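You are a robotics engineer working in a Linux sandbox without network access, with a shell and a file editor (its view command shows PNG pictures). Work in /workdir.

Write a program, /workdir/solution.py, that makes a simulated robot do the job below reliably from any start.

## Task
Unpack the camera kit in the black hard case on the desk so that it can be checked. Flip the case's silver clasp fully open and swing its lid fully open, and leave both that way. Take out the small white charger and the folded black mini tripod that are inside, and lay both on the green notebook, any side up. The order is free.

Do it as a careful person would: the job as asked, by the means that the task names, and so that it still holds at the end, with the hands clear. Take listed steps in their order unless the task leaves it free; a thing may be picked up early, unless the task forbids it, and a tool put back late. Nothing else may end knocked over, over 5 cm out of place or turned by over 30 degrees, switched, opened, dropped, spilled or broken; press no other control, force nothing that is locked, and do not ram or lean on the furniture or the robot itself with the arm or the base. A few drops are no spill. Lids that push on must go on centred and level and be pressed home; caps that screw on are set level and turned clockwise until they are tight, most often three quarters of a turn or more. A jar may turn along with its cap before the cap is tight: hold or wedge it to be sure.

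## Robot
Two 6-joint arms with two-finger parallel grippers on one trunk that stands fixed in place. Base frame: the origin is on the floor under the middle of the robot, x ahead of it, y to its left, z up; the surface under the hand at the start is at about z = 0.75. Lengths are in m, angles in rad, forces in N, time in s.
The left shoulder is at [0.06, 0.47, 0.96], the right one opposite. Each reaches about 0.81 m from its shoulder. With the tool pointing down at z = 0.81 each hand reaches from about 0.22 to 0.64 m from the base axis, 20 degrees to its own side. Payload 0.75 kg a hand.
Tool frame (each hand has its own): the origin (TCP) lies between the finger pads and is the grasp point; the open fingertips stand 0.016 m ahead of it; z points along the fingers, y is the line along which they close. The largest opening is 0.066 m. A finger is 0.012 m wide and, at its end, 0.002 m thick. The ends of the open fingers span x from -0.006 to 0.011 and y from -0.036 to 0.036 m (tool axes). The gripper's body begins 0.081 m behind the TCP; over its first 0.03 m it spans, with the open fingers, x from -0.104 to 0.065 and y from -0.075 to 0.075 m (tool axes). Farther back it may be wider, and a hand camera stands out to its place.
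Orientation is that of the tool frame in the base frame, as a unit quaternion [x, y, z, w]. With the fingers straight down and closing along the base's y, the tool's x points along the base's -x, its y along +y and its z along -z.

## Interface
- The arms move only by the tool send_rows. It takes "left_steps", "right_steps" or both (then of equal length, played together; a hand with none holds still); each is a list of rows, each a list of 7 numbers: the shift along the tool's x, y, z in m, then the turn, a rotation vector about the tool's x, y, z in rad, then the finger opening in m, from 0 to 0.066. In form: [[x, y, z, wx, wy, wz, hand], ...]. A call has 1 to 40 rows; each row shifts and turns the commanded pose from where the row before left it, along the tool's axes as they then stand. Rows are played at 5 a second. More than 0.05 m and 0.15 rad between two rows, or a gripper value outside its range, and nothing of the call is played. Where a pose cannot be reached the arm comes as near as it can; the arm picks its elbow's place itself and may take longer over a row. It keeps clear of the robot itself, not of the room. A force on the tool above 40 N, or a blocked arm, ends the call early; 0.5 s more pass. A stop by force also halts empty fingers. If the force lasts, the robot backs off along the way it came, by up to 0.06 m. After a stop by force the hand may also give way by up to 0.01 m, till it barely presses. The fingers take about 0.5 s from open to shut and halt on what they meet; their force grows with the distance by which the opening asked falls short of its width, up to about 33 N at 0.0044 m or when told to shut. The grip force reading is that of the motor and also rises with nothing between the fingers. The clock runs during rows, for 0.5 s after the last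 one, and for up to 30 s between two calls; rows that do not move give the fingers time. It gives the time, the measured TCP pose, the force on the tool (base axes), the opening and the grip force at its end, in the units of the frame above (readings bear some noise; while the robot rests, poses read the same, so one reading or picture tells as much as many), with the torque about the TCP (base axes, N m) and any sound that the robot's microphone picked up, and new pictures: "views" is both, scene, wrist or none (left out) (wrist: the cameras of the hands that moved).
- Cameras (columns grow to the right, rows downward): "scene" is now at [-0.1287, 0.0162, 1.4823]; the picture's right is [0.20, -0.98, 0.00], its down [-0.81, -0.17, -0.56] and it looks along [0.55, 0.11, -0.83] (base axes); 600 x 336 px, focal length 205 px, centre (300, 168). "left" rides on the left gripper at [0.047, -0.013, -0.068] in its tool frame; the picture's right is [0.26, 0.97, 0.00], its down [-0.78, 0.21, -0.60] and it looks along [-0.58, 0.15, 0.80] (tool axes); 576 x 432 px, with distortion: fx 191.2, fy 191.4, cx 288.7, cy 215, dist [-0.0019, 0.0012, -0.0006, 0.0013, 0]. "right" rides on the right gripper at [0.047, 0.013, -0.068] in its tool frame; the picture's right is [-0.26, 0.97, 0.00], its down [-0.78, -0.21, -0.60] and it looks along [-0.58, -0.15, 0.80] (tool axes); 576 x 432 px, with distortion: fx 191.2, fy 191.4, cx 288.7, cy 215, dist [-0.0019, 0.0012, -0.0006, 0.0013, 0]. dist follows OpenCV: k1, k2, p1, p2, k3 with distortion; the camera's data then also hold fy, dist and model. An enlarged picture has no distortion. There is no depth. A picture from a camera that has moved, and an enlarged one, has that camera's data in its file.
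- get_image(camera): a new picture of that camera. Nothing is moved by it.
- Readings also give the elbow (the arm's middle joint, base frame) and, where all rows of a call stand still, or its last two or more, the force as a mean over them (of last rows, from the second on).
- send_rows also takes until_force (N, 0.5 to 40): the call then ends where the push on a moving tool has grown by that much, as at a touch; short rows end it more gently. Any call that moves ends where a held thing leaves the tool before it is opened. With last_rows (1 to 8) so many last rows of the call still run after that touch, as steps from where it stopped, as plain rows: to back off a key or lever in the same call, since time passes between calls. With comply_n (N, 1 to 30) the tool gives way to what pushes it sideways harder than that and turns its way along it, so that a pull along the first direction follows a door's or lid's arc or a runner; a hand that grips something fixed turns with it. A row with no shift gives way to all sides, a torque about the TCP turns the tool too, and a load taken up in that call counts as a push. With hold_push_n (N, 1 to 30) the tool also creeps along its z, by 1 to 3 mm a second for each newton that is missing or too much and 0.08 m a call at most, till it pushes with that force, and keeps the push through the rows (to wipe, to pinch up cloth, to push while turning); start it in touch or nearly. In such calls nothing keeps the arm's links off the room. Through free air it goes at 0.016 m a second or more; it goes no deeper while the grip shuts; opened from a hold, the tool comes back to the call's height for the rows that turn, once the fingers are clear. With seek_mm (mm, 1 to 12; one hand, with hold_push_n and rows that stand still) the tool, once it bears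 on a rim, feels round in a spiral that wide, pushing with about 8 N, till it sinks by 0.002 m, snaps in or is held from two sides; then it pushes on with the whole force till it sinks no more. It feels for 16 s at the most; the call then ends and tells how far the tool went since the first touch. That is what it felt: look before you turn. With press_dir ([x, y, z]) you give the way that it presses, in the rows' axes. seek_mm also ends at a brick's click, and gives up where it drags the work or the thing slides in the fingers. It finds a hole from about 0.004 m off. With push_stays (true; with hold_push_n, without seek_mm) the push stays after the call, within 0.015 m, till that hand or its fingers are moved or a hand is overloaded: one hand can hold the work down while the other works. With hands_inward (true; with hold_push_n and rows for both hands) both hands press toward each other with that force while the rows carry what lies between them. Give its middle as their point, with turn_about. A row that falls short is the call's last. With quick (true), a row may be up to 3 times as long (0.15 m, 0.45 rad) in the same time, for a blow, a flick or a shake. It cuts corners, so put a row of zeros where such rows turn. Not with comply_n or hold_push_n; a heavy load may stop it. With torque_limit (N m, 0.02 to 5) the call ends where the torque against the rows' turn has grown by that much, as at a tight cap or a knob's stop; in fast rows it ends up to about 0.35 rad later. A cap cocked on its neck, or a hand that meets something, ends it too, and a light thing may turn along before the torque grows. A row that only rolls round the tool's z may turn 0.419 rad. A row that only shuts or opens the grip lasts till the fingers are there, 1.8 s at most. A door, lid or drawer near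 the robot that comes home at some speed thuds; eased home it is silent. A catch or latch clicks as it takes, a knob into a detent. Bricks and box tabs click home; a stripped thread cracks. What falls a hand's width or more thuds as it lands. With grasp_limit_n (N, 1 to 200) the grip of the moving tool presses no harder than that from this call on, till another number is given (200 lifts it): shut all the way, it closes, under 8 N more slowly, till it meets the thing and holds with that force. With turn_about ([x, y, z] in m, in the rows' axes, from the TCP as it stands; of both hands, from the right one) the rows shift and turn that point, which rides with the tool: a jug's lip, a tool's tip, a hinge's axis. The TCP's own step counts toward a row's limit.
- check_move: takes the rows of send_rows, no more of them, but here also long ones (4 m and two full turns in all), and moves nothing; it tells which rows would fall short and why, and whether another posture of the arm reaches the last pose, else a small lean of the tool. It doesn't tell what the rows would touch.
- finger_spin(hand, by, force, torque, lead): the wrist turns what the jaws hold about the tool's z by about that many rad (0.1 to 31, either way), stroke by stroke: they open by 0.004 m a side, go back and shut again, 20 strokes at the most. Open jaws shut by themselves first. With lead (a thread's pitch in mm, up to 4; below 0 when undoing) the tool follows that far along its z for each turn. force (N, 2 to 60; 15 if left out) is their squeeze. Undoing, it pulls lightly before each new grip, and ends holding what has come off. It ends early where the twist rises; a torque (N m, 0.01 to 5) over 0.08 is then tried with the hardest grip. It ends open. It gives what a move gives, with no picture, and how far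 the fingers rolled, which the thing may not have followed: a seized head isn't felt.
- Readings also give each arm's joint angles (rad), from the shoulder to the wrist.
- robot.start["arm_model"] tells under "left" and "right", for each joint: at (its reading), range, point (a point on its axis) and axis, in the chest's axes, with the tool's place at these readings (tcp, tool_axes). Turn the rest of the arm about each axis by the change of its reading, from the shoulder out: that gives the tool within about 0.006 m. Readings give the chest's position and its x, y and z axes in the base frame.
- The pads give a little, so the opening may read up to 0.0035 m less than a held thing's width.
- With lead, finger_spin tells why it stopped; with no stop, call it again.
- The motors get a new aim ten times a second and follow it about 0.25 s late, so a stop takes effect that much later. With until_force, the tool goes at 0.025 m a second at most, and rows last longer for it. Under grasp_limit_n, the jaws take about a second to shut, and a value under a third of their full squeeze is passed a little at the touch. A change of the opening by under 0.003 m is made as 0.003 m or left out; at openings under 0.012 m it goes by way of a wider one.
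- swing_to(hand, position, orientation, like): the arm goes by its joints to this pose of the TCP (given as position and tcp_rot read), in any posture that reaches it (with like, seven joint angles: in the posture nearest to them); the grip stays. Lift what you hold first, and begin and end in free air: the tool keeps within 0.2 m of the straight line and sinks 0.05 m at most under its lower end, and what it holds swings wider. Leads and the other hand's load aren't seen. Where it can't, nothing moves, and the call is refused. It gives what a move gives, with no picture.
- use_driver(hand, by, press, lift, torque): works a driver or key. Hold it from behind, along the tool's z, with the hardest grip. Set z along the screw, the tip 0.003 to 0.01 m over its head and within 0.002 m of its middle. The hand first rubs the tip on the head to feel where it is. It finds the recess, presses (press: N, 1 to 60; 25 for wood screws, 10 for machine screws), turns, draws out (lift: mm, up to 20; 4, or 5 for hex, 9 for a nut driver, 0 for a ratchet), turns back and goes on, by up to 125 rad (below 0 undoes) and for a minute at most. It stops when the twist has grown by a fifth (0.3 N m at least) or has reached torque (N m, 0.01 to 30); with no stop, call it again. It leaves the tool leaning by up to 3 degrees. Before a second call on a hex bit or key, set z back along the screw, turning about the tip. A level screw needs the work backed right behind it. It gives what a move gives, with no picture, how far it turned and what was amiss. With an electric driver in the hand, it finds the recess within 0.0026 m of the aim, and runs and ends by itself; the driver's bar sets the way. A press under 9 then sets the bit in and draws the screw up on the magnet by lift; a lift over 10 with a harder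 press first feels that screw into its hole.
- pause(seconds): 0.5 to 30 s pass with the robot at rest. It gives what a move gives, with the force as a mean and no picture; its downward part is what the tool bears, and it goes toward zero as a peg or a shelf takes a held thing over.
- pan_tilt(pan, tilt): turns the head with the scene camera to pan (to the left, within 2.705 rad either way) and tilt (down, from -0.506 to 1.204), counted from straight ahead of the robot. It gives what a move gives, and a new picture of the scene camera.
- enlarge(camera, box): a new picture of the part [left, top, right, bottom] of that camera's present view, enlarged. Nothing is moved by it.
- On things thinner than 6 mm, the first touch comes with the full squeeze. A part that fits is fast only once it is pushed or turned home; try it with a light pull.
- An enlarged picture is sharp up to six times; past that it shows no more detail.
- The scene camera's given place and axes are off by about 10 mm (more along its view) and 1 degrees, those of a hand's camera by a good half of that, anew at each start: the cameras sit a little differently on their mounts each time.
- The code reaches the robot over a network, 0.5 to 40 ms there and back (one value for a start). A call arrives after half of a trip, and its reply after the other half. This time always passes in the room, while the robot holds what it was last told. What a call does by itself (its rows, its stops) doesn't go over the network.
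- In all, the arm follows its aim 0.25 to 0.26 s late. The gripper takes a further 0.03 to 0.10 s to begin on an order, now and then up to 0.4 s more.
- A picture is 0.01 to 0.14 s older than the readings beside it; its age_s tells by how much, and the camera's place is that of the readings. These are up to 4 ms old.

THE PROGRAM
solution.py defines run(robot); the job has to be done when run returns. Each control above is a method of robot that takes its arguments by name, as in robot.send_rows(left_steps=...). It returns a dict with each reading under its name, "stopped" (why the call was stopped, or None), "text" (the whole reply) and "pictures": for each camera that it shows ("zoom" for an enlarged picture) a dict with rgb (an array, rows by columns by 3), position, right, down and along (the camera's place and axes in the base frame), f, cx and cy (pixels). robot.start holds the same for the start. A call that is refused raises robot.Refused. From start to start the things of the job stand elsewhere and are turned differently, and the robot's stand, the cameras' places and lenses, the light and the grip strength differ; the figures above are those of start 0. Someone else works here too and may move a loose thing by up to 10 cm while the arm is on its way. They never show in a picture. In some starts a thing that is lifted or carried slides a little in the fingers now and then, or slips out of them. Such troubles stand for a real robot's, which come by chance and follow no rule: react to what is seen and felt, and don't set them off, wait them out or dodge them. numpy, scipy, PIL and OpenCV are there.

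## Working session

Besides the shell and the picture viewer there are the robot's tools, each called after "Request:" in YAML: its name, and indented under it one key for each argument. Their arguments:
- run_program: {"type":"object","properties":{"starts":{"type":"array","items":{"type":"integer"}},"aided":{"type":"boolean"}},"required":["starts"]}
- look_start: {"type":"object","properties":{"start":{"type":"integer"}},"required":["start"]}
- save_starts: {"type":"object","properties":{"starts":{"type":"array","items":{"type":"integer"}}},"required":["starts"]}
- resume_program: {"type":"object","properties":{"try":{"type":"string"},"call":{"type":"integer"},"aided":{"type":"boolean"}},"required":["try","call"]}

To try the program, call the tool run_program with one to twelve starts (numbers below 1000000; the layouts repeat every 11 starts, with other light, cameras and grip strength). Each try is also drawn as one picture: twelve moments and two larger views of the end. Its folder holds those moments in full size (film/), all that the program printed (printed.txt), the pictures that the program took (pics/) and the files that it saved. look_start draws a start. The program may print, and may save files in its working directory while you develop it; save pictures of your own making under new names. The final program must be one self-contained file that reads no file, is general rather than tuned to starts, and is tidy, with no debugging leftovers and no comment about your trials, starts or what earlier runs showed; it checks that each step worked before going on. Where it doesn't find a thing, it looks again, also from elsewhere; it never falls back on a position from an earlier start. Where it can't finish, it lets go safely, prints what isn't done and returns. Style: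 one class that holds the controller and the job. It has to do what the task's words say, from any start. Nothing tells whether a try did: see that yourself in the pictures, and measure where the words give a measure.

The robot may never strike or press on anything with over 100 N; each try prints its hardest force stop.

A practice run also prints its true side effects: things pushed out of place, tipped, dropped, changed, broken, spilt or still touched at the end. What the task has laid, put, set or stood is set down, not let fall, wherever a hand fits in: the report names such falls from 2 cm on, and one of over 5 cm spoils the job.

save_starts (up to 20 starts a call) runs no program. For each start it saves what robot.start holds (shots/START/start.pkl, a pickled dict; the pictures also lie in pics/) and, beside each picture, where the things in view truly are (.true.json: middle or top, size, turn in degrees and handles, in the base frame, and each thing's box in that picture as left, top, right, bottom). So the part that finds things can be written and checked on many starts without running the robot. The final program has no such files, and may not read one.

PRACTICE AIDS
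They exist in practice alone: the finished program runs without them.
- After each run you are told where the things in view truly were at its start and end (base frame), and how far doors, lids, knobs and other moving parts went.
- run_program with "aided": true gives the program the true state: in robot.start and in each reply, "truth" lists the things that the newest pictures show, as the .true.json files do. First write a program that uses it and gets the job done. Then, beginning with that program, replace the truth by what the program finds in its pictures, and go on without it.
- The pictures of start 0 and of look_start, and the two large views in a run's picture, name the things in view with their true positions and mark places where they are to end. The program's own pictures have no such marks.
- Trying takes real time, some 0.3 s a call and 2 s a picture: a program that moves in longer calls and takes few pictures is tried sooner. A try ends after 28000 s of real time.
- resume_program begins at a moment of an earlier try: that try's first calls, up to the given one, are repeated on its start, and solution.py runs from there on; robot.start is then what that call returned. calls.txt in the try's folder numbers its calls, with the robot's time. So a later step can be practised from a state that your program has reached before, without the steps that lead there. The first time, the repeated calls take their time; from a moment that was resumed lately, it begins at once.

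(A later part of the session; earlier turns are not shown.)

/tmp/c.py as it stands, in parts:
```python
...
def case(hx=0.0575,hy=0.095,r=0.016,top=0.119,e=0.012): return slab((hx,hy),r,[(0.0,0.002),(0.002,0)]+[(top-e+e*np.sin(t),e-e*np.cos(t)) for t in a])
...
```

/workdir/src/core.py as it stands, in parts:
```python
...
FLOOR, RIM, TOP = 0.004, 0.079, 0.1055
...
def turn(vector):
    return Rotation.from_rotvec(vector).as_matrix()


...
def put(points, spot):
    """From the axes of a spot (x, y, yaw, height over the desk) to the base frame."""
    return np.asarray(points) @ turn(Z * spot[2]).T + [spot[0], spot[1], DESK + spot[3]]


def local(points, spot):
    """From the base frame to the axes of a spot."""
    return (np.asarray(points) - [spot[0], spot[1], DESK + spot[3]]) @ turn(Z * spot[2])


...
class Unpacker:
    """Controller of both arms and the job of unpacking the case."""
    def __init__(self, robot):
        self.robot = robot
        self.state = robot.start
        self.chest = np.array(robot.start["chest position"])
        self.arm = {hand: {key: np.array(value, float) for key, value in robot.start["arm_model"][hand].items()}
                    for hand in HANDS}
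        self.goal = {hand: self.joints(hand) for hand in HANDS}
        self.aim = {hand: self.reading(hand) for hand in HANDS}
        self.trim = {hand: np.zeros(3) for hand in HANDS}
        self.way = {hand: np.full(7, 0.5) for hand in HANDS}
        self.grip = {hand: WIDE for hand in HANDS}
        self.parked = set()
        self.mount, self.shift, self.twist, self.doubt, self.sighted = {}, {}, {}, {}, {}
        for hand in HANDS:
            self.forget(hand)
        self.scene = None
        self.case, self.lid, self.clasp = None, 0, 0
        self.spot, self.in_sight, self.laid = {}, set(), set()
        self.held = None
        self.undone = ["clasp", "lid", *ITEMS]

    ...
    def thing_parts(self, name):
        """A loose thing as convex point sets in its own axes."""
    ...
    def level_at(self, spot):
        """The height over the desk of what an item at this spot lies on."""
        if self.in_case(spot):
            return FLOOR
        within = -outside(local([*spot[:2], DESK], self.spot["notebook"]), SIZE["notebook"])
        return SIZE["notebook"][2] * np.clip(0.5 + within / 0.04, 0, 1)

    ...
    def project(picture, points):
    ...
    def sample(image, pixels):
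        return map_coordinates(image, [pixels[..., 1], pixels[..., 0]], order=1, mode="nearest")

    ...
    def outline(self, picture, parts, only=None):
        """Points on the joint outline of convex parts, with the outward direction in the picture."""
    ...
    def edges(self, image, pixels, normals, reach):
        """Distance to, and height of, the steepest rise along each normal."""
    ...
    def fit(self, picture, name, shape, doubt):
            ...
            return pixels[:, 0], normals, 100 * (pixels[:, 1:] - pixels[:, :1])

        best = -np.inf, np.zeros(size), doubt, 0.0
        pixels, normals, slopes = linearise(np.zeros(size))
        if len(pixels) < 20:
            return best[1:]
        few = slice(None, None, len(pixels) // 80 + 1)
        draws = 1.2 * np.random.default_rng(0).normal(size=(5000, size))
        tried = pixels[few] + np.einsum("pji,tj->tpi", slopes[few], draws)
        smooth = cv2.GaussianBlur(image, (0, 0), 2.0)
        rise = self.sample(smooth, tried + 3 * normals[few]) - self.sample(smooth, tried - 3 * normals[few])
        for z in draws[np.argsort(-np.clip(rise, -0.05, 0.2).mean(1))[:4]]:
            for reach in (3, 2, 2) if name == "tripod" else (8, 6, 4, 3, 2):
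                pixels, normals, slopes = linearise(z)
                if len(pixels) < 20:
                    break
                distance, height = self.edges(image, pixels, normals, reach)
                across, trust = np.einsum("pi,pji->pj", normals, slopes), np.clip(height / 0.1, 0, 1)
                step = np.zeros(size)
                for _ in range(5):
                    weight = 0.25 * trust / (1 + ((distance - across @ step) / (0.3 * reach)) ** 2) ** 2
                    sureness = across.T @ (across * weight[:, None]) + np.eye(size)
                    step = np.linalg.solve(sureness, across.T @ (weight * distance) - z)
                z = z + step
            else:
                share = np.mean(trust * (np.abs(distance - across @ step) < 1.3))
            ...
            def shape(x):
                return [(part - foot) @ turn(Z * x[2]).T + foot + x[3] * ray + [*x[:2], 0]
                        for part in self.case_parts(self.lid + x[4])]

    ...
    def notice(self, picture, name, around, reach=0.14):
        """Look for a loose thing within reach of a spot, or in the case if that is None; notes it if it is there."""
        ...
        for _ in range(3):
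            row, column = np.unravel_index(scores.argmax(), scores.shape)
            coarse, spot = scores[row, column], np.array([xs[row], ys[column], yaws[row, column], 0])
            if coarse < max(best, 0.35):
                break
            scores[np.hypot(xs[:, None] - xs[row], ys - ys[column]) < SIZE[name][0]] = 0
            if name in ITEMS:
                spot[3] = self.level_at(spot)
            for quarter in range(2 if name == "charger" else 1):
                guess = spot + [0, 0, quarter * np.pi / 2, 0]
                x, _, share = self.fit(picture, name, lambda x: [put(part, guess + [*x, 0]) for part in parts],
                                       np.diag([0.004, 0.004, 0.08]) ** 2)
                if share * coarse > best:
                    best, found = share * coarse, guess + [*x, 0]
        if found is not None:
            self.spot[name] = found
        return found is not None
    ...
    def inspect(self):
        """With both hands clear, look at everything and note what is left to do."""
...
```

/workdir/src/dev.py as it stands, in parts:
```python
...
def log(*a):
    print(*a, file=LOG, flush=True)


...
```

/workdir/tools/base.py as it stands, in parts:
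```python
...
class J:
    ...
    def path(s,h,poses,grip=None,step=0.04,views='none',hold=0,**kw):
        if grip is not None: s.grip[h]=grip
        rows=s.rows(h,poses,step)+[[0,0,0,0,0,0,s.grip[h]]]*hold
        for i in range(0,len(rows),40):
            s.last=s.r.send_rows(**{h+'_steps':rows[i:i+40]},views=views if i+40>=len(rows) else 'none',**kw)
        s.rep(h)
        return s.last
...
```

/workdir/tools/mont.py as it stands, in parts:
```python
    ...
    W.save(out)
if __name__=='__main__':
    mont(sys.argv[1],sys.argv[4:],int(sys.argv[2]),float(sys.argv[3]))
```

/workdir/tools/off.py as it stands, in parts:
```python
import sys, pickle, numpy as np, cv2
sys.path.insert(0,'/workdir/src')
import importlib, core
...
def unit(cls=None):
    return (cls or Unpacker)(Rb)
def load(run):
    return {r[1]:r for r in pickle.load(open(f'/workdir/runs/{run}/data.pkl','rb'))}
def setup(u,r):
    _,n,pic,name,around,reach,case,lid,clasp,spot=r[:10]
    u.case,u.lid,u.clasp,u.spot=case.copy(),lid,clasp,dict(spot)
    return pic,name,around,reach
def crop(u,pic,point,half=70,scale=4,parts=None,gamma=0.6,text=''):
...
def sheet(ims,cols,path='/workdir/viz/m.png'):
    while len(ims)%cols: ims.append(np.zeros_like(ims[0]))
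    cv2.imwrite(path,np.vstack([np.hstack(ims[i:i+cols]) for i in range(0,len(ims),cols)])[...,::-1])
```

View /workdir/viz/m.png

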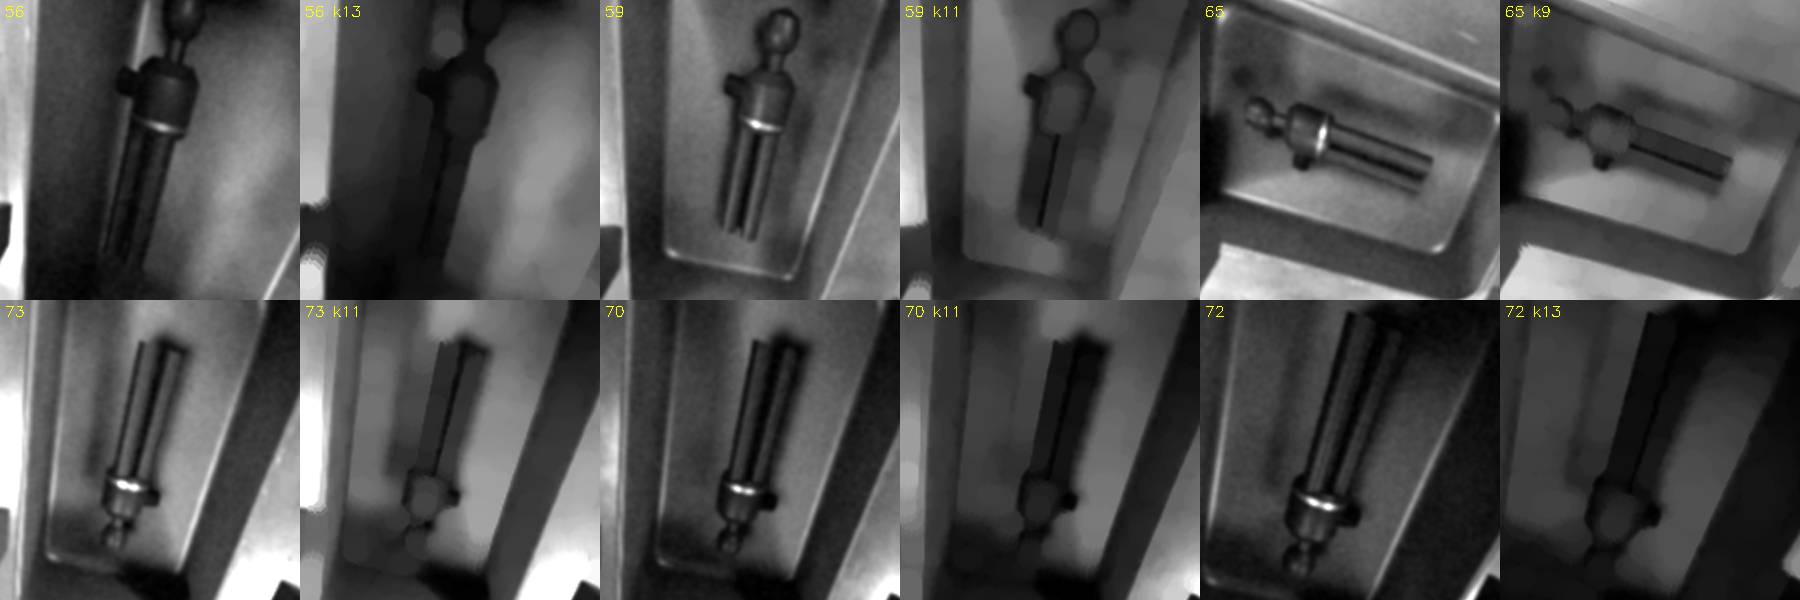

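```bash
cd /workdir; cat > tools/label17.py <<'EOF'
"""Labels for tripod pictures of runs 016/017 from the truth printed at the inspections."""
import sys; sys.path.insert(0,'/workdir/tools')
from off import *
import re, ast
def labels(run):
    lines=open(f'/workdir/runs/{run}/log.txt').read().split('\n')
    ev=[]
    for l in lines:
        if l.startswith('## inspect'):
            t={k:(c,y) for k,_,c,y,_ in ast.literal_eval(l[l.index('['):])}
            ev.append(('truth',t))
        elif 'notice' in l and 'tripod' in l and l.strip().startswith('v'):
            ev.append(('pic',int(l.split()[0][1:])))
        elif l.strip().startswith('picked') or 'missed' in l:
            ev.append(('pick',None))
    out={}
    for i,(k,n) in enumerate(ev):
        if k!='pic': continue
        for rng in (range(i,-1,-1),range(i,len(ev))):
            t=None
            for j in rng:
                if ev[j][0]=='pick': break
                if ev[j][0]=='truth': t=ev[j][1]; break
            if t and ' tripod' in t and 'e clasp' in t and 'ase lid' in t:
                out[n]=t; break
    return out
def rel(t):
    c,l=np.array(t['e clasp'][0]),np.array(t['ase lid'][0])
    d=(l-c)[:2]; yaw=np.arctan2(d[1],d[0])-np.pi/2
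    # open clasp middle lies at (0.003,-0.107) of the case
    yaw-= np.arctan2(0.003,0.267)
    mid=c[:2]-turn(Z*yaw)[:2,:2]@[0.003,-0.1065]
    p,y=t[' tripod']; y=np.radians(y+180)
    p=np.array(p[:2])+turn(Z*y)[:2,:2]@[0.031,0.003]
    return np.r_[mid,yaw,0],np.r_[p,y,0]
def dataset():
    out=[]
    for run in ['016_start0']+[f'017_start{i}' for i in range(1,11)]:
        d=load(run); L=labels(run)
        for n,t in L.items():
            r=d[n]; case,tri=rel(t)
            q=local(put([0,0,0],tri),case); q=put(q,r[6])
            out.append((run,n,r,np.r_[q[:2],tri[2]-case[2]+r[6][2],0]))
    return out
if __name__=='__main__':
    D=dataset(); print(len(D)); pickle.dump(D,open('/workdir/viz/tripod17.pkl','wb'))
    u=unit(); ims=[]
    for run,n,r,s in D:
        pic,name,around,reach=setup(u,r)
        if around is not None: continue
        s=s.copy(); s[3]=FLOOR
        if len(ims)<400: ims.append(crop(u,pic,put([0,0,0.012],s),half=75,scale=1,parts=[put(p,s) for p in u.thing_parts(name)],text=f'{run[-2:]} {n}'))
    print(len(ims)); sheet(ims[::2],12)
EOF
python tools/label17.py
```

```text
258
195
```

View /workdir/viz/m.png

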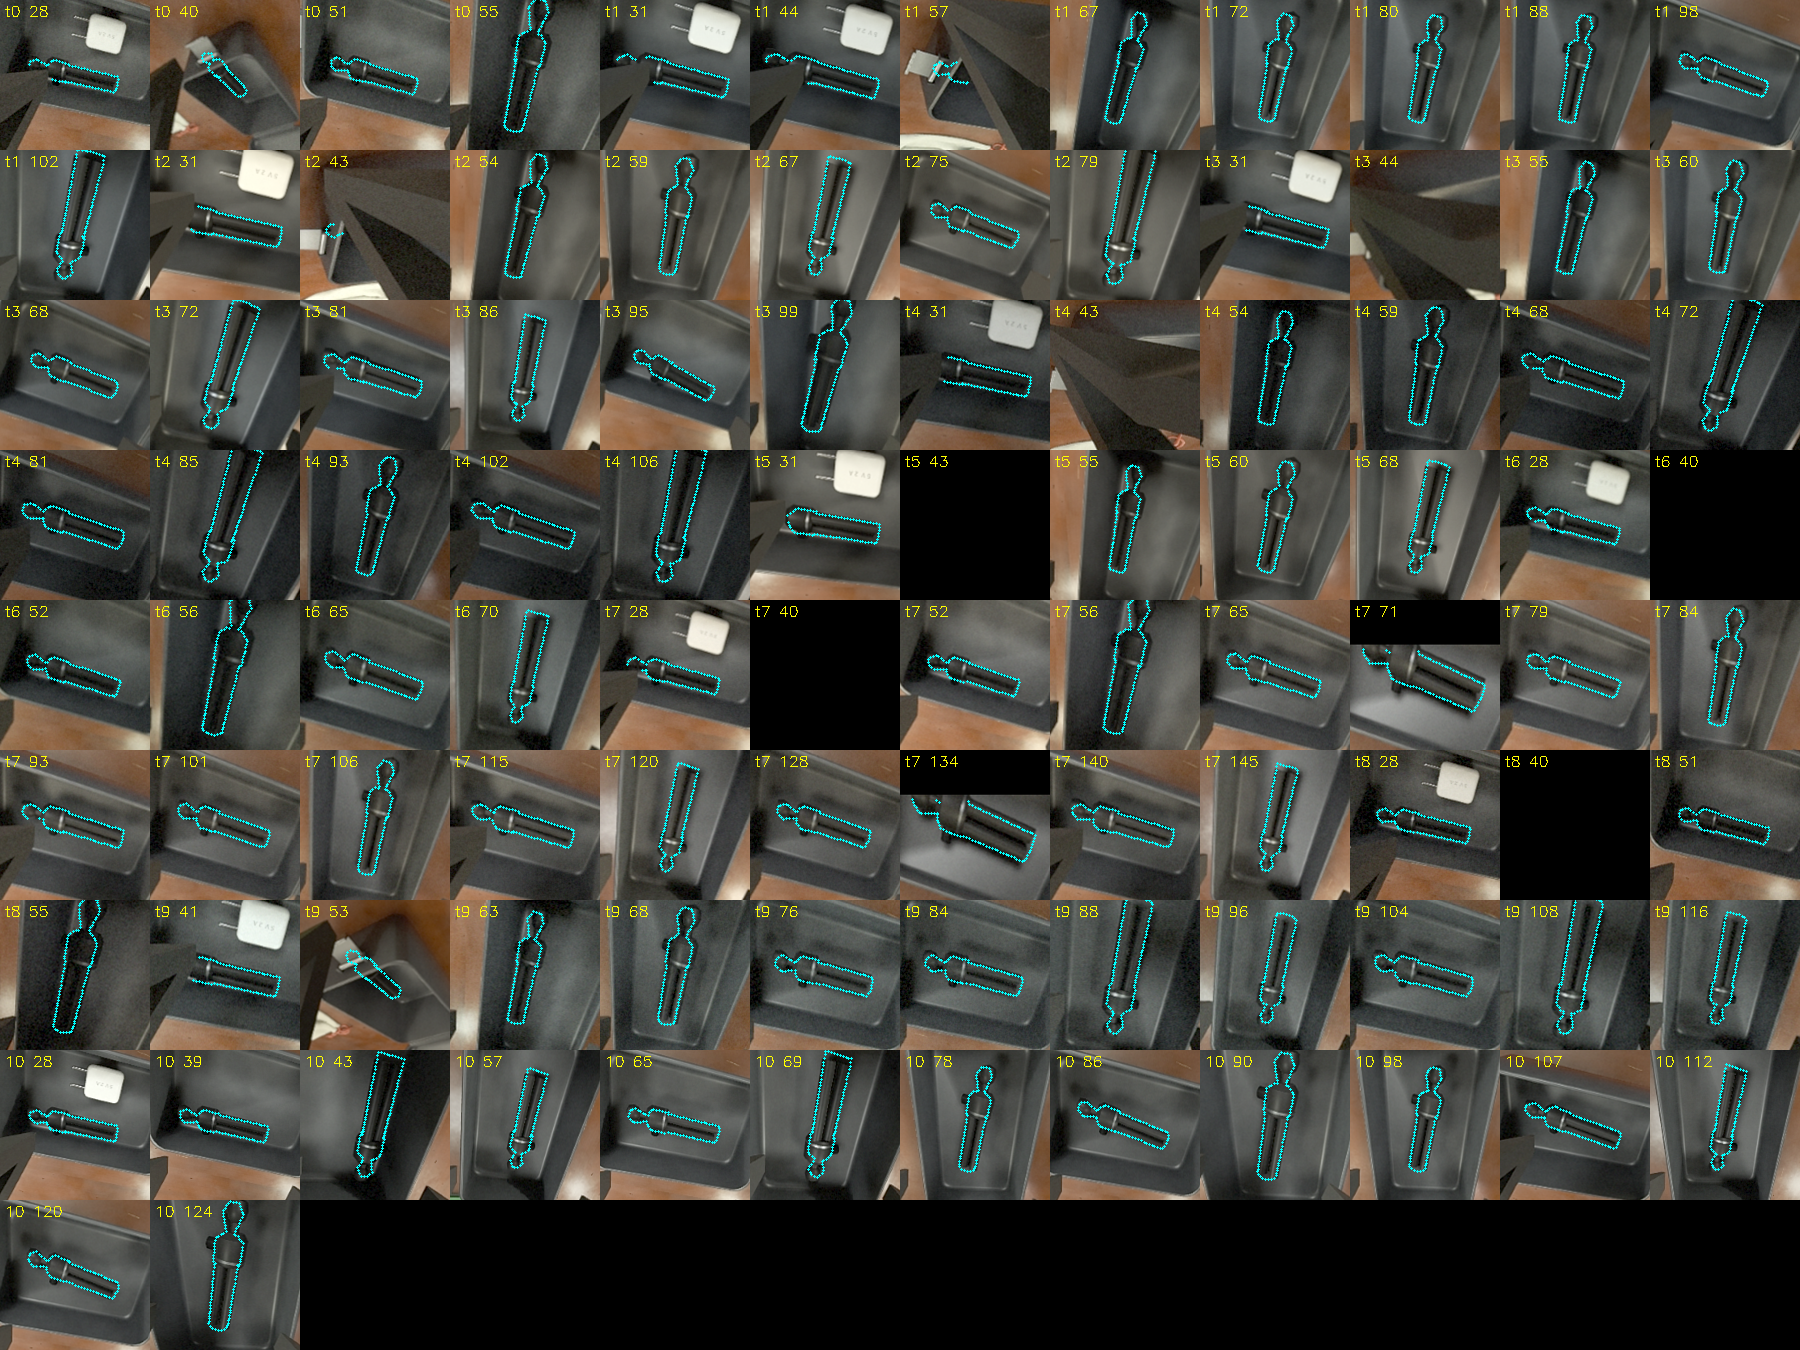

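```bash
cd /workdir; cat > /tmp/t3.py <<'EOF'
import sys; sys.path.insert(0,'/workdir/tools')
from off import *
D=pickle.load(open('viz/tripod17.pkl','rb')); u=unit()
groups={}
ims=[]
for run,n,r,s in D:
    pic,name,around,reach=setup(u,r)
    s=s.copy(); s[3]=u.level_at(s)
    a,b=np.meshgrid(np.arange(-0.08,0.08,0.0005),np.arange(-0.035,0.035,0.0005))
    g=put(np.stack([a,b,0*a+0.013],-1),s)
    px=u.project(pic,g)
    fr=u.sample(pic['free'],px)
    if fr[40:100,40:280].mean()<0.97: continue
    if around is None and np.linalg.norm(pic['position'][:2]-u.case[:2])>0.13: continue
    light=cv2.GaussianBlur(pic['rgb'].astype(np.float32),(0,0),0.6).mean(2)
    v=np.log(u.sample(light,px)+8)
    key='wall' if around is None and abs(local(put([0,0,0],s),u.case)[0])>0.02 else 'mid' if around is None else 'head' if pic['position'][2]>1.3 else 'hand'
    groups.setdefault(key,[]).append(v)
for k,v in groups.items():
    print(k,len(v))
    v=np.array(v); hp=np.array([x-cv2.GaussianBlur(x,(0,0),8) for x in v])
    row=[128+(v-v.mean((1,2),keepdims=True)).mean(0)*150,128+hp.mean(0)*400,128+60*hp.mean(0)/hp.std(0),hp.std(0)*1200]+[128+hp[i]*300 for i in (0,len(v)//2)]
    ims+=[np.dstack([x.clip(0,255).astype(np.uint8)]*3) for x in row]
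sheet(ims,6)
EOF
python /tmp/t3.py
```

```text
wall 41
head 23
hand 37
mid 107
```

View /workdir/viz/m.png

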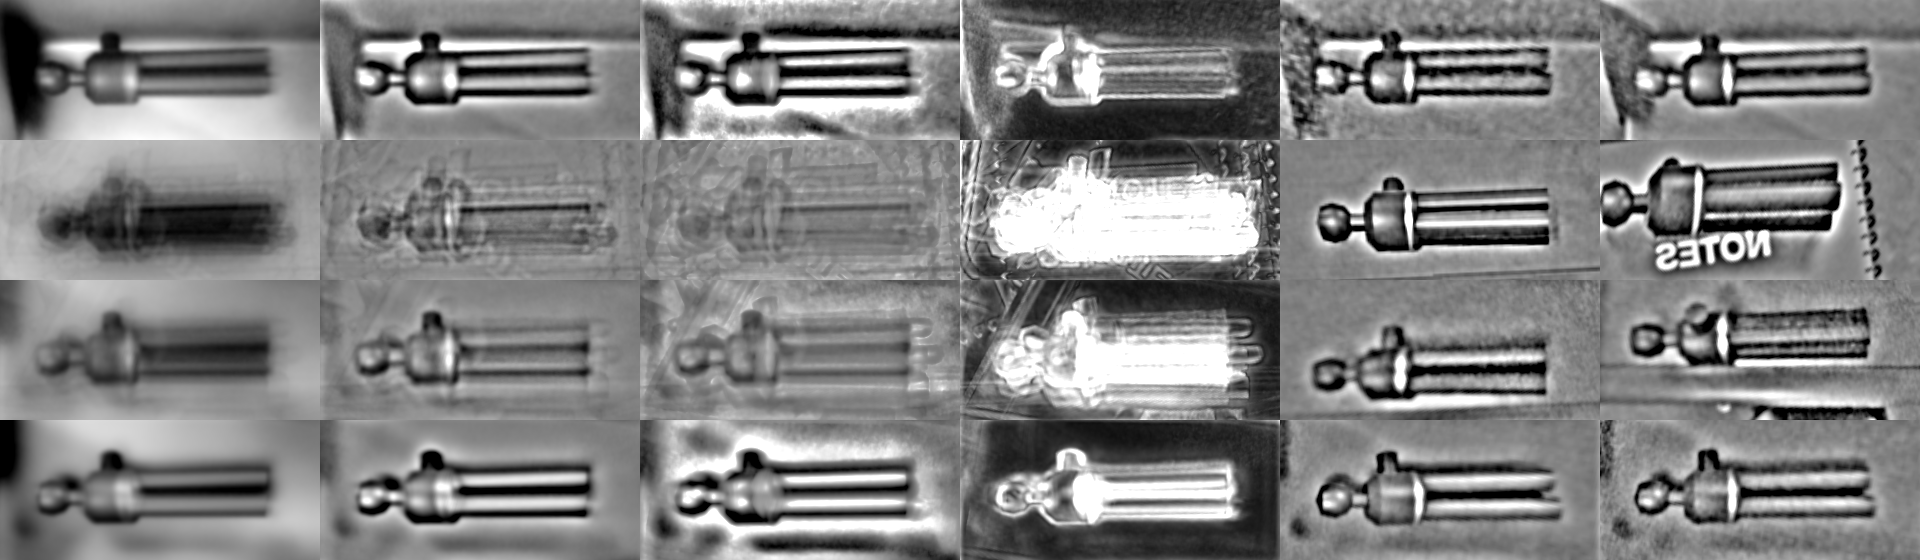

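```bash
cd /workdir; nproc; cat > /tmp/t4.py <<'EOF'
import sys; sys.path.insert(0,'/workdir/tools')
from off import *
from multiprocessing import Pool
cv2.setNumThreads(1)
D=pickle.load(open('viz/tripod17.pkl','rb'))
class V(Unpacker):
    P={}
    def evidence(self,picture,name):
        if name!='tripod': return Unpacker.evidence(picture,name)
        rgb = cv2.GaussianBlur(picture["rgb"].astype(np.float32), (0, 0), 0.8)
        light=rgb.mean(2); level=np.percentile(light,70)+1
        l=np.log(light+0.1*level)
        if self.stage=='match': return 0.3*l
        return self.P['gain']*(l-self.P['hp']*cv2.GaussianBlur(l,(0,0),self.P['sig']))
    def match(self,*a):
        self.stage='match'; r=super().match(*a); self.stage='fit'; self.m=r[0].max(); return r
    def fit(self, picture, name, shape, doubt):
        P=self.P
        doubt=np.diag([P['sd'],P['sd'],P['sy']])**2
        image, root, size = self.evidence(picture, name), np.linalg.cholesky(doubt), len(doubt)
        def linearise(z):
            shapes = [shape(root @ (z + 0.01 * unit)) for unit in np.eye(size + 1, size, -1)]
            parts = [np.hstack(part) for part in zip(*shapes)]
            points, normals = self.outline(picture, parts, (0, 1) if name == "case" else None)
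            pixels = self.project(picture, points.reshape(len(points), size + 1, 3))
            return pixels[:, 0], normals, 100 * (pixels[:, 1:] - pixels[:, :1])
        best = -np.inf, np.zeros(size), doubt, 0.0
        pixels, normals, slopes = linearise(np.zeros(size))
        if len(pixels) < 20: return best[1:]
        few = slice(None, None, len(pixels) // 80 + 1)
        draws = 1.2 * np.random.default_rng(0).normal(size=(P['n'], size))
        tried = pixels[few] + np.einsum("pji,tj->tpi", slopes[few], draws)
        smooth = cv2.GaussianBlur(image, (0, 0), P['sm'])
        rise = self.sample(smooth, tried + P['d'] * normals[few]) - self.sample(smooth, tried - P['d'] * normals[few])
        for z in draws[np.argsort(-np.clip(rise, -0.05, P['clip']).mean(1))[:4]]:
            for reach in (3, 2, 2):
                pixels, normals, slopes = linearise(z)
                if len(pixels) < 20: break
                distance, height = self.edges(image, pixels, normals, reach)
                across, trust = np.einsum("pi,pji->pj", normals, slopes), np.clip(height / 0.1, 0, 1)
                step = np.zeros(size)
                for _ in range(5):
                    weight = 0.25 * trust / (1 + ((distance - across @ step) / (0.3 * reach)) ** 2) ** 2
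                    sureness = across.T @ (across * weight[:, None]) + np.eye(size)
                    step = np.linalg.solve(sureness, across.T @ (weight * distance) - z)
                z = z + step
            else:
                share = np.mean(trust * (np.abs(distance - across @ step) < 1.3))
                if share - 0.003 * z @ z > best[0]:
                    best = share - 0.003 * z @ z, root @ z, root @ np.linalg.inv(sureness) @ root.T, share
        self.sh.append(best[3])
        return best[1:]
def one(a):
    P,i=a; run,n,r,s=D[i]; u=unit(V); u.P=P; u.sh=[]
    pic,name,around,reach=setup(u,r)
    s=s.copy(); s[3]=u.level_at(s)
    px=u.project(pic,put([[x,0,0.013] for x in np.linspace(-0.055,0.055,12)],s))
    vis=u.sample(pic['free'],px).mean()*(around is not None or np.linalg.norm(pic['position'][:2]-u.case[:2])<0.13)
    ok=u.notice(pic,name,around,reach)
    e=local(put([0,0,0],u.spot[name]),s)[:2]*1000 if ok else [np.nan]*2
    ey=(np.degrees(u.spot[name][2]-s[2])+180)%360-180 if ok else np.nan
    return [i,vis,around is None,ok,*e,ey,u.m,max(u.sh or [0])]
base=dict(gain=0.3,hp=0,sig=3,sd=0.004,sy=0.08,n=5000,sm=2.0,d=3,clip=0.2)
variants=eval(sys.argv[1])
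idx=[i for i in range(len(D)) if D[i][2][4] is None]
with Pool() as pool:
    for v in variants:
        P={**base,**v}
        R=np.array(pool.map(one,[(P,i) for i in idx]),float)
        g=R[R[:,1]>0.7]; ok=g[:,3]>0
        bad=(np.abs(g[:,5])>3)|(np.abs(g[:,4])>6)|(np.abs(g[:,6])>5)
        print(v,len(g),'missed',(~ok).sum(),'bad',bad.sum(),'rms',np.sqrt(np.nanmean(g[:,4:7]**2,0)).round(1),'med',np.nanmedian(np.abs(g[:,4:7]),0).round(1),'share',np.percentile(g[:,8],[0,5,25,50]).round(2),'hidden found',R[R[:,1]<0.3][:,3].sum(),R[R[:,1]<0.3][:,8].max().round(2),flush=True)
        if len(variants)==1:
            for x in g[bad|~ok]: print(D[int(x[0])][:2],x[1:].round(2))
EOF
time python /tmp/t4.py "[{},dict(gain=0.6,hp=0.8),dict(gain=0.6,hp=1,sm=1,d=2,sd=0.006,n=10000,clip=0.1),dict(gain=0.8,hp=1,sm=1,d=2,sd=0.006,n=10000,clip=0.1,sig=2.5)]"
```

```text
2
{} 173 missed 48 bad 66 rms [4.7 4.4 2.5] med [2.6 2.9 1.5] share [0.21 0.28 0.35 0.41] hidden found 2.0 0.53
{'gain': 0.6, 'hp': 0.8} 173 missed 53 bad 57 rms [ 4.5  4.2 16.5] med [2.6 2.6 1.6] share [0.12 0.27 0.36 0.43] hidden found 2.0 0.5
{'gain': 0.6, 'hp': 1, 'sm': 1, 'd': 2, 'sd': 0.006, 'n': 10000, 'clip': 0.1} 173 missed 53 bad 49 rms [4.1 6.1 2.4] med [3.  2.4 1.6] share [0.17 0.25 0.36 0.46] hidden found 1.0 0.7
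{'gain': 0.8, 'hp': 1, 'sm': 1, 'd': 2, 'sd': 0.006, 'n': 10000, 'clip': 0.1, 'sig': 2.5} 173 missed 45 bad 58 rms [5.7 5.8 3.1] med [3.2 2.7 1.6] share [0.24 0.28 0.38 0.5 ] hidden found 2.0 0.65
real	0m48.110s
user	1m31.878s
sys	0m2.990s
```

```bash
cd /workdir; sed -i 's/@\[0.031,0.003\]/@[0.0275,0.0052]/' tools/label17.py; python tools/label17.py; cat > /tmp/t3b.py <<'EOF'
import sys; sys.path.insert(0,'/workdir/tools')
from off import *
D=pickle.load(open('viz/tripod17.pkl','rb')); u=unit()
groups={}
ims=[]
for run,n,r,s in D:
    pic,name,around,reach=setup(u,r)
    if around is not None: continue
    s=s.copy(); s[3]=u.level_at(s)
    a,b=np.meshgrid(np.arange(-0.075,0.075,0.00025),np.arange(-0.03,0.03,0.00025))
    g=put(np.stack([a,b,0*a+0.013],-1),s)
    px=u.project(pic,g)
    fr=u.sample(pic['free'],px)
    if fr[80:160,60:540].mean()<0.97: continue
    if np.linalg.norm(pic['position'][:2]-u.case[:2])>0.13: continue
    light=cv2.GaussianBlur(pic['rgb'].astype(np.float32),(0,0),0.6).mean(2)
    v=np.log(u.sample(light,px)+8)
    cam=local(pic['position'],s)
    key=('wall' if abs(local(put([0,0,0],s),u.case)[0])>0.02 else 'mid'),int(np.sign(cam[0])*(abs(cam[0])>0.03)),int(np.sign(cam[1])*(abs(cam[1])>0.03))
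    groups.setdefault(key,[]).append((v,pic,s,cam))
for k,vv in sorted(groups.items()):
    v=np.array([x[0] for x in vv]); hp=np.array([x-cv2.GaussianBlur(x,(0,0),14) for x in v])
    print(k,len(v),np.mean([x[3] for x in vv],0).round(3))
    im=np.dstack([(128+hp.mean(0)*400).clip(0,255).astype(np.uint8)]*3).copy()
    _,pic,s,cam=vv[len(vv)//2]
    pts,_=u.outline(pic,[put(p,s) for p in u.thing_parts('tripod')])
    q=local(pts,s); q=cam+(q-cam)*((0.013-cam[2])/(q[:,2]-cam[2]))[:,None]
    for x,y,_ in q: cv2.circle(im,(int((x+0.075)*4000),int((y+0.03)*4000)),1,(0,255,255),-1)
    cv2.putText(im,f'{k} {len(v)}',(4,16),0,0.5,(255,255,0)); ims.append(im)
sheet(ims,3)
EOF
python /tmp/t3b.py
```

```text
258
195
('mid', -1, 0) 24 [-0.062 -0.006  0.238]
('mid', -1, 1) 3 [-0.042  0.036  0.272]
('mid', 0, 0) 22 [-0.001  0.018  0.255]
('mid', 0, 1) 31 [-0.005  0.062  0.259]
('mid', 1, 0) 26 [0.049 0.016 0.227]
('mid', 1, 1) 4 [0.061 0.034 0.23 ]
('wall', -1, 1) 23 [-0.041  0.057  0.226]
('wall', 0, 1) 19 [0.006 0.066 0.269]
('wall', 1, 1) 2 [0.059 0.076 0.222]
```

View /workdir/viz/m.png

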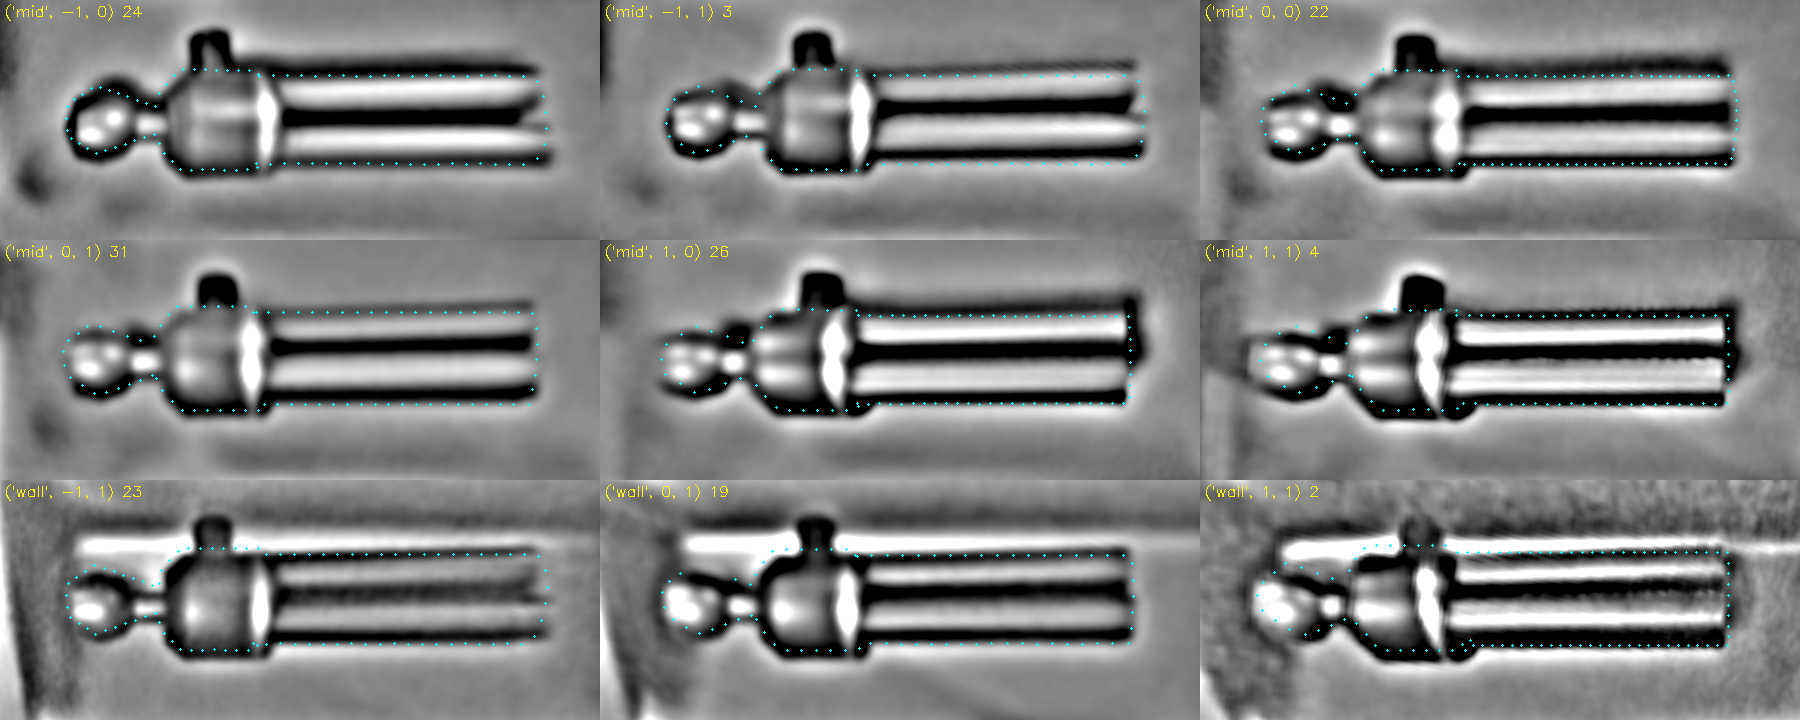

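```bash
cd /workdir; python - <<'EOF'
s=open('/tmp/t4.py').read()
s=s.replace("    def match(self,*a):","""    def thing_parts(self,name):
        if name!='tripod': return Unpacker.thing_parts(self,name)
        L,H,B=self.P['L'],self.P['H'],self.P['B']
        legs, hub = [(-11, L), (56, L)], [(-36, 7), (-30, H), (-10, H)]
        ball = [(-59, 4), (-55,B-1.5), (-49, B), (-43, B-3), (-35, 4)]
        around = np.linspace(0, 2 * np.pi, 12, endpoint=False)
        return [np.array([(x, radius * np.cos(a), 13 + radius * np.sin(a)) for x, radius in rod for a in around]) / 1000
                for rod in (legs, hub, ball)]
    def match(self,*a):""")
s=s.replace("< 1.3))","< P['tol']))").replace("base=dict(","base=dict(L=12.8,H=14,B=10,tol=1.3,")
open('/tmp/t4.py','w').write(s)
EOF
time python /tmp/t4.py "[dict(L=11,H=12.5,B=8.5),{},dict(gain=0.6,hp=0.8),dict(gain=0.6,hp=1,sm=1,d=2,sd=0.006,n=10000,clip=0.1),dict(gain=0.8,hp=1,sm=1,d=2,sd=0.006,n=10000,clip=0.1,sig=2.5),dict(gain=0.8,hp=1,sm=1,d=2,sd=0.006,n=10000,clip=0.1,sig=2.5,tol=2),dict(gain=0.6,hp=0.8,tol=2)]"
```

```text
{'L': 11, 'H': 12.5, 'B': 8.5} 171 missed 51 bad 54 rms [ 9.1  5.  28.2] med [2.7 1.1 1.6] share [0.21 0.27 0.36 0.42] hidden found 2.0 0.54
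{} 171 missed 34 bad 45 rms [ 5.3  5.1 71. ] med [1.7 1.3 1.5] share [0.26 0.33 0.44 0.52] hidden found 1.0 0.65
{'gain': 0.6, 'hp': 0.8} 171 missed 25 bad 49 rms [ 6.8  4.8 71.7] med [1.5 1.2 1.5] share [0.22 0.35 0.46 0.56] hidden found 2.0 0.6
{'gain': 0.6, 'hp': 1, 'sm': 1, 'd': 2, 'sd': 0.006, 'n': 10000, 'clip': 0.1} 171 missed 8 bad 26 rms [ 4.3  2.8 67.7] med [0.9 0.8 1.3] share [0.29 0.41 0.51 0.61] hidden found 0.0 0.59
{'gain': 0.8, 'hp': 1, 'sm': 1, 'd': 2, 'sd': 0.006, 'n': 10000, 'clip': 0.1, 'sig': 2.5} 171 missed 6 bad 28 rms [ 3.8  1.9 68.9] med [1.  0.8 1.4] share [0.27 0.43 0.53 0.63] hidden found 0.0 0.59
{'gain': 0.8, 'hp': 1, 'sm': 1, 'd': 2, 'sd': 0.006, 'n': 10000, 'clip': 0.1, 'sig': 2.5, 'tol': 2} 171 missed 1 bad 31 rms [ 4.5  1.9 73.1] med [1.  0.8 1.3] share [0.45 0.6  0.73 0.87] hidden found 3.0 0.76
{'gain': 0.6, 'hp': 0.8, 'tol': 2} 171 missed 2 bad 68 rms [ 6.9  4.9 71.8] med [1.9 1.2 1.6] share [0.44 0.51 0.64 0.78] hidden found 5.0 0.78
real	1m23.543s
user	2m39.490s
sys	0m4.781s
```

```bash
cd /workdir; python - <<'EOF'
s=open('/tmp/t4.py').read()
s=s.replace("if self.stage=='match': return 0.3*l","if self.stage=='match' and not self.P['same']: return 0.3*l")
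s=s.replace("base=dict(","base=dict(same=0,")
import inspect,sys
sys.path.insert(0,'/workdir/src')
import core
src=inspect.getsource(core.Unpacker.notice)
src=src.replace('for quarter in range(2 if name == "charger" else 1):','for quarter in (0,2):')
s=s.replace("def one(a):",src+"def one(a):")
s=s.replace("gain=0.3,hp=0,sig=3,sd=0.004,sy=0.08,n=5000,sm=2.0,d=3,clip=0.2","gain=0.8,hp=1,sig=2.5,sd=0.006,sy=0.08,n=10000,sm=1,d=2,clip=0.1")
open('/tmp/t4.py','w').write(s)
EOF
time python /tmp/t4.py "[{},dict(hp=0.7),dict(hp=0.7,same=1),dict(hp=0.85,same=1),dict(hp=0.85,same=1,tol=1.7),dict(hp=0.85,same=1,sd=0.004,n=5000)]"
```

```text
{} 171 missed 2 bad 23 rms [ 4.2  1.9 61.7] med [0.9 0.9 1.4] share [0.38 0.5  0.58 0.66] hidden found 1.0 0.64
{'hp': 0.7} 171 missed 2 bad 33 rms [ 4.5  3.2 72.8] med [1.  1.  1.5] share [0.36 0.5  0.57 0.65] hidden found 4.0 0.66
{'hp': 0.7, 'same': 1} 171 missed 8 bad 46 rms [13.8  5.7 76.8] med [1.5 1.1 1.6] share [0.37 0.48 0.55 0.63] hidden found 4.0 0.65
{'hp': 0.85, 'same': 1} 171 missed 19 bad 40 rms [13.5  4.5 72.6] med [1.1 0.9 1.6] share [0.32 0.45 0.54 0.62] hidden found 0.0 0.46
{'hp': 0.85, 'same': 1, 'tol': 1.7} 171 missed 5 bad 46 rms [14.1  5.1 74.4] med [1.3 0.9 1.7] share [0.39 0.51 0.61 0.75] hidden found 4.0 0.61
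{'hp': 0.85, 'same': 1, 'sd': 0.004, 'n': 5000} 171 missed 34 bad 41 rms [10.2  5.  68.1] med [1.6 1.  1.5] share [0.31 0.37 0.49 0.61] hidden found 1.0 0.55
real	2m37.645s
user	4m57.897s
sys	0m8.436s
```

```bash
cd /workdir; time python /tmp/t4.py "[{}]"
```

```text
{} 171 missed 2 bad 23 rms [ 4.2  1.9 61.7] med [0.9 0.9 1.4] share [0.38 0.5  0.58 0.66] hidden found 1.0 0.64
('016_start0', 55) [   1.      1.      1.     -2.64    1.06 -179.82    0.7     0.56]
('017_start1', 28) [   1.      1.      1.     11.51    1.07 -179.52    0.66    0.51]
('017_start1', 31) [0.75 1.   0.    nan  nan  nan 0.52 0.42]
('017_start1', 41) [   1.      1.      1.     11.02    1.19 -179.3     0.65    0.51]
('017_start1', 65) [   1.      1.      1.      9.83    1.1  -179.51    0.68    0.5 ]
('017_start3', 55) [   1.      1.      1.    -13.49    2.43 -179.44    0.68    0.59]
('017_start3', 57) [  1.     1.     1.     6.87   1.75 179.7    0.63   0.55]
('017_start4', 31) [   0.75    1.      1.      0.27    2.49 -179.44    0.57    0.59]
('017_start4', 56) [   1.      1.      1.    -13.76    1.49 -178.91    0.6     0.55]
('017_start4', 81) [ 1.    1.    1.   -6.29  0.57 -0.04  0.67  0.43]
('017_start5', 31) [   0.75    1.      1.     -2.53    1.53 -179.59    0.6     0.63]
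('017_start5', 55) [  1.     1.     1.     0.96   2.02 179.92   0.71   0.6 ]
('017_start6', 28) [   1.      1.      1.     10.07    1.14 -179.33    0.63    0.49]
('017_start6', 31) [   0.75    1.      1.     -1.21    1.79 -178.88    0.52    0.61]
('017_start6', 54) [   1.      1.      1.    -14.29    1.37 -179.27    0.68    0.57]
('017_start6', 56) [   1.      1.      1.    -15.77    1.33 -179.26    0.61    0.56]
('017_start7', 31) [ 7.5000e-01  1.0000e+00  1.0000e+00 -8.0000e-02  1.6300e+00 -1.7928e+02
  5.7000e-01  6.1000e-01]
('017_start7', 52) [   1.      1.      1.     10.94    0.84 -179.32    0.7     0.51]
('017_start7', 56) [  1.     1.     1.    17.11   1.13 179.88   0.64   0.54]
('017_start7', 68) [   1.      1.      1.     25.96   19.92 -178.32    0.58    0.49]
('017_start7', 122) [1.   1.   0.    nan  nan  nan 0.7  0.46]
('017_start7', 134) [ 0.83  1.    1.    1.61 -4.34 -0.39  0.74  0.54]
('017_start7', 143) [ 0.75  1.    1.    4.28 -3.46 -5.55  0.69  0.38]
('017_start8', 31) [   0.83    1.      1.     -1.2     1.76 -179.38    0.64    0.61]
('017_start8', 55) [  1.     1.     1.    13.75   0.9  178.52   0.75   0.54]
real	0m26.343s
user	0m49.428s
sys	0m2.029s
```

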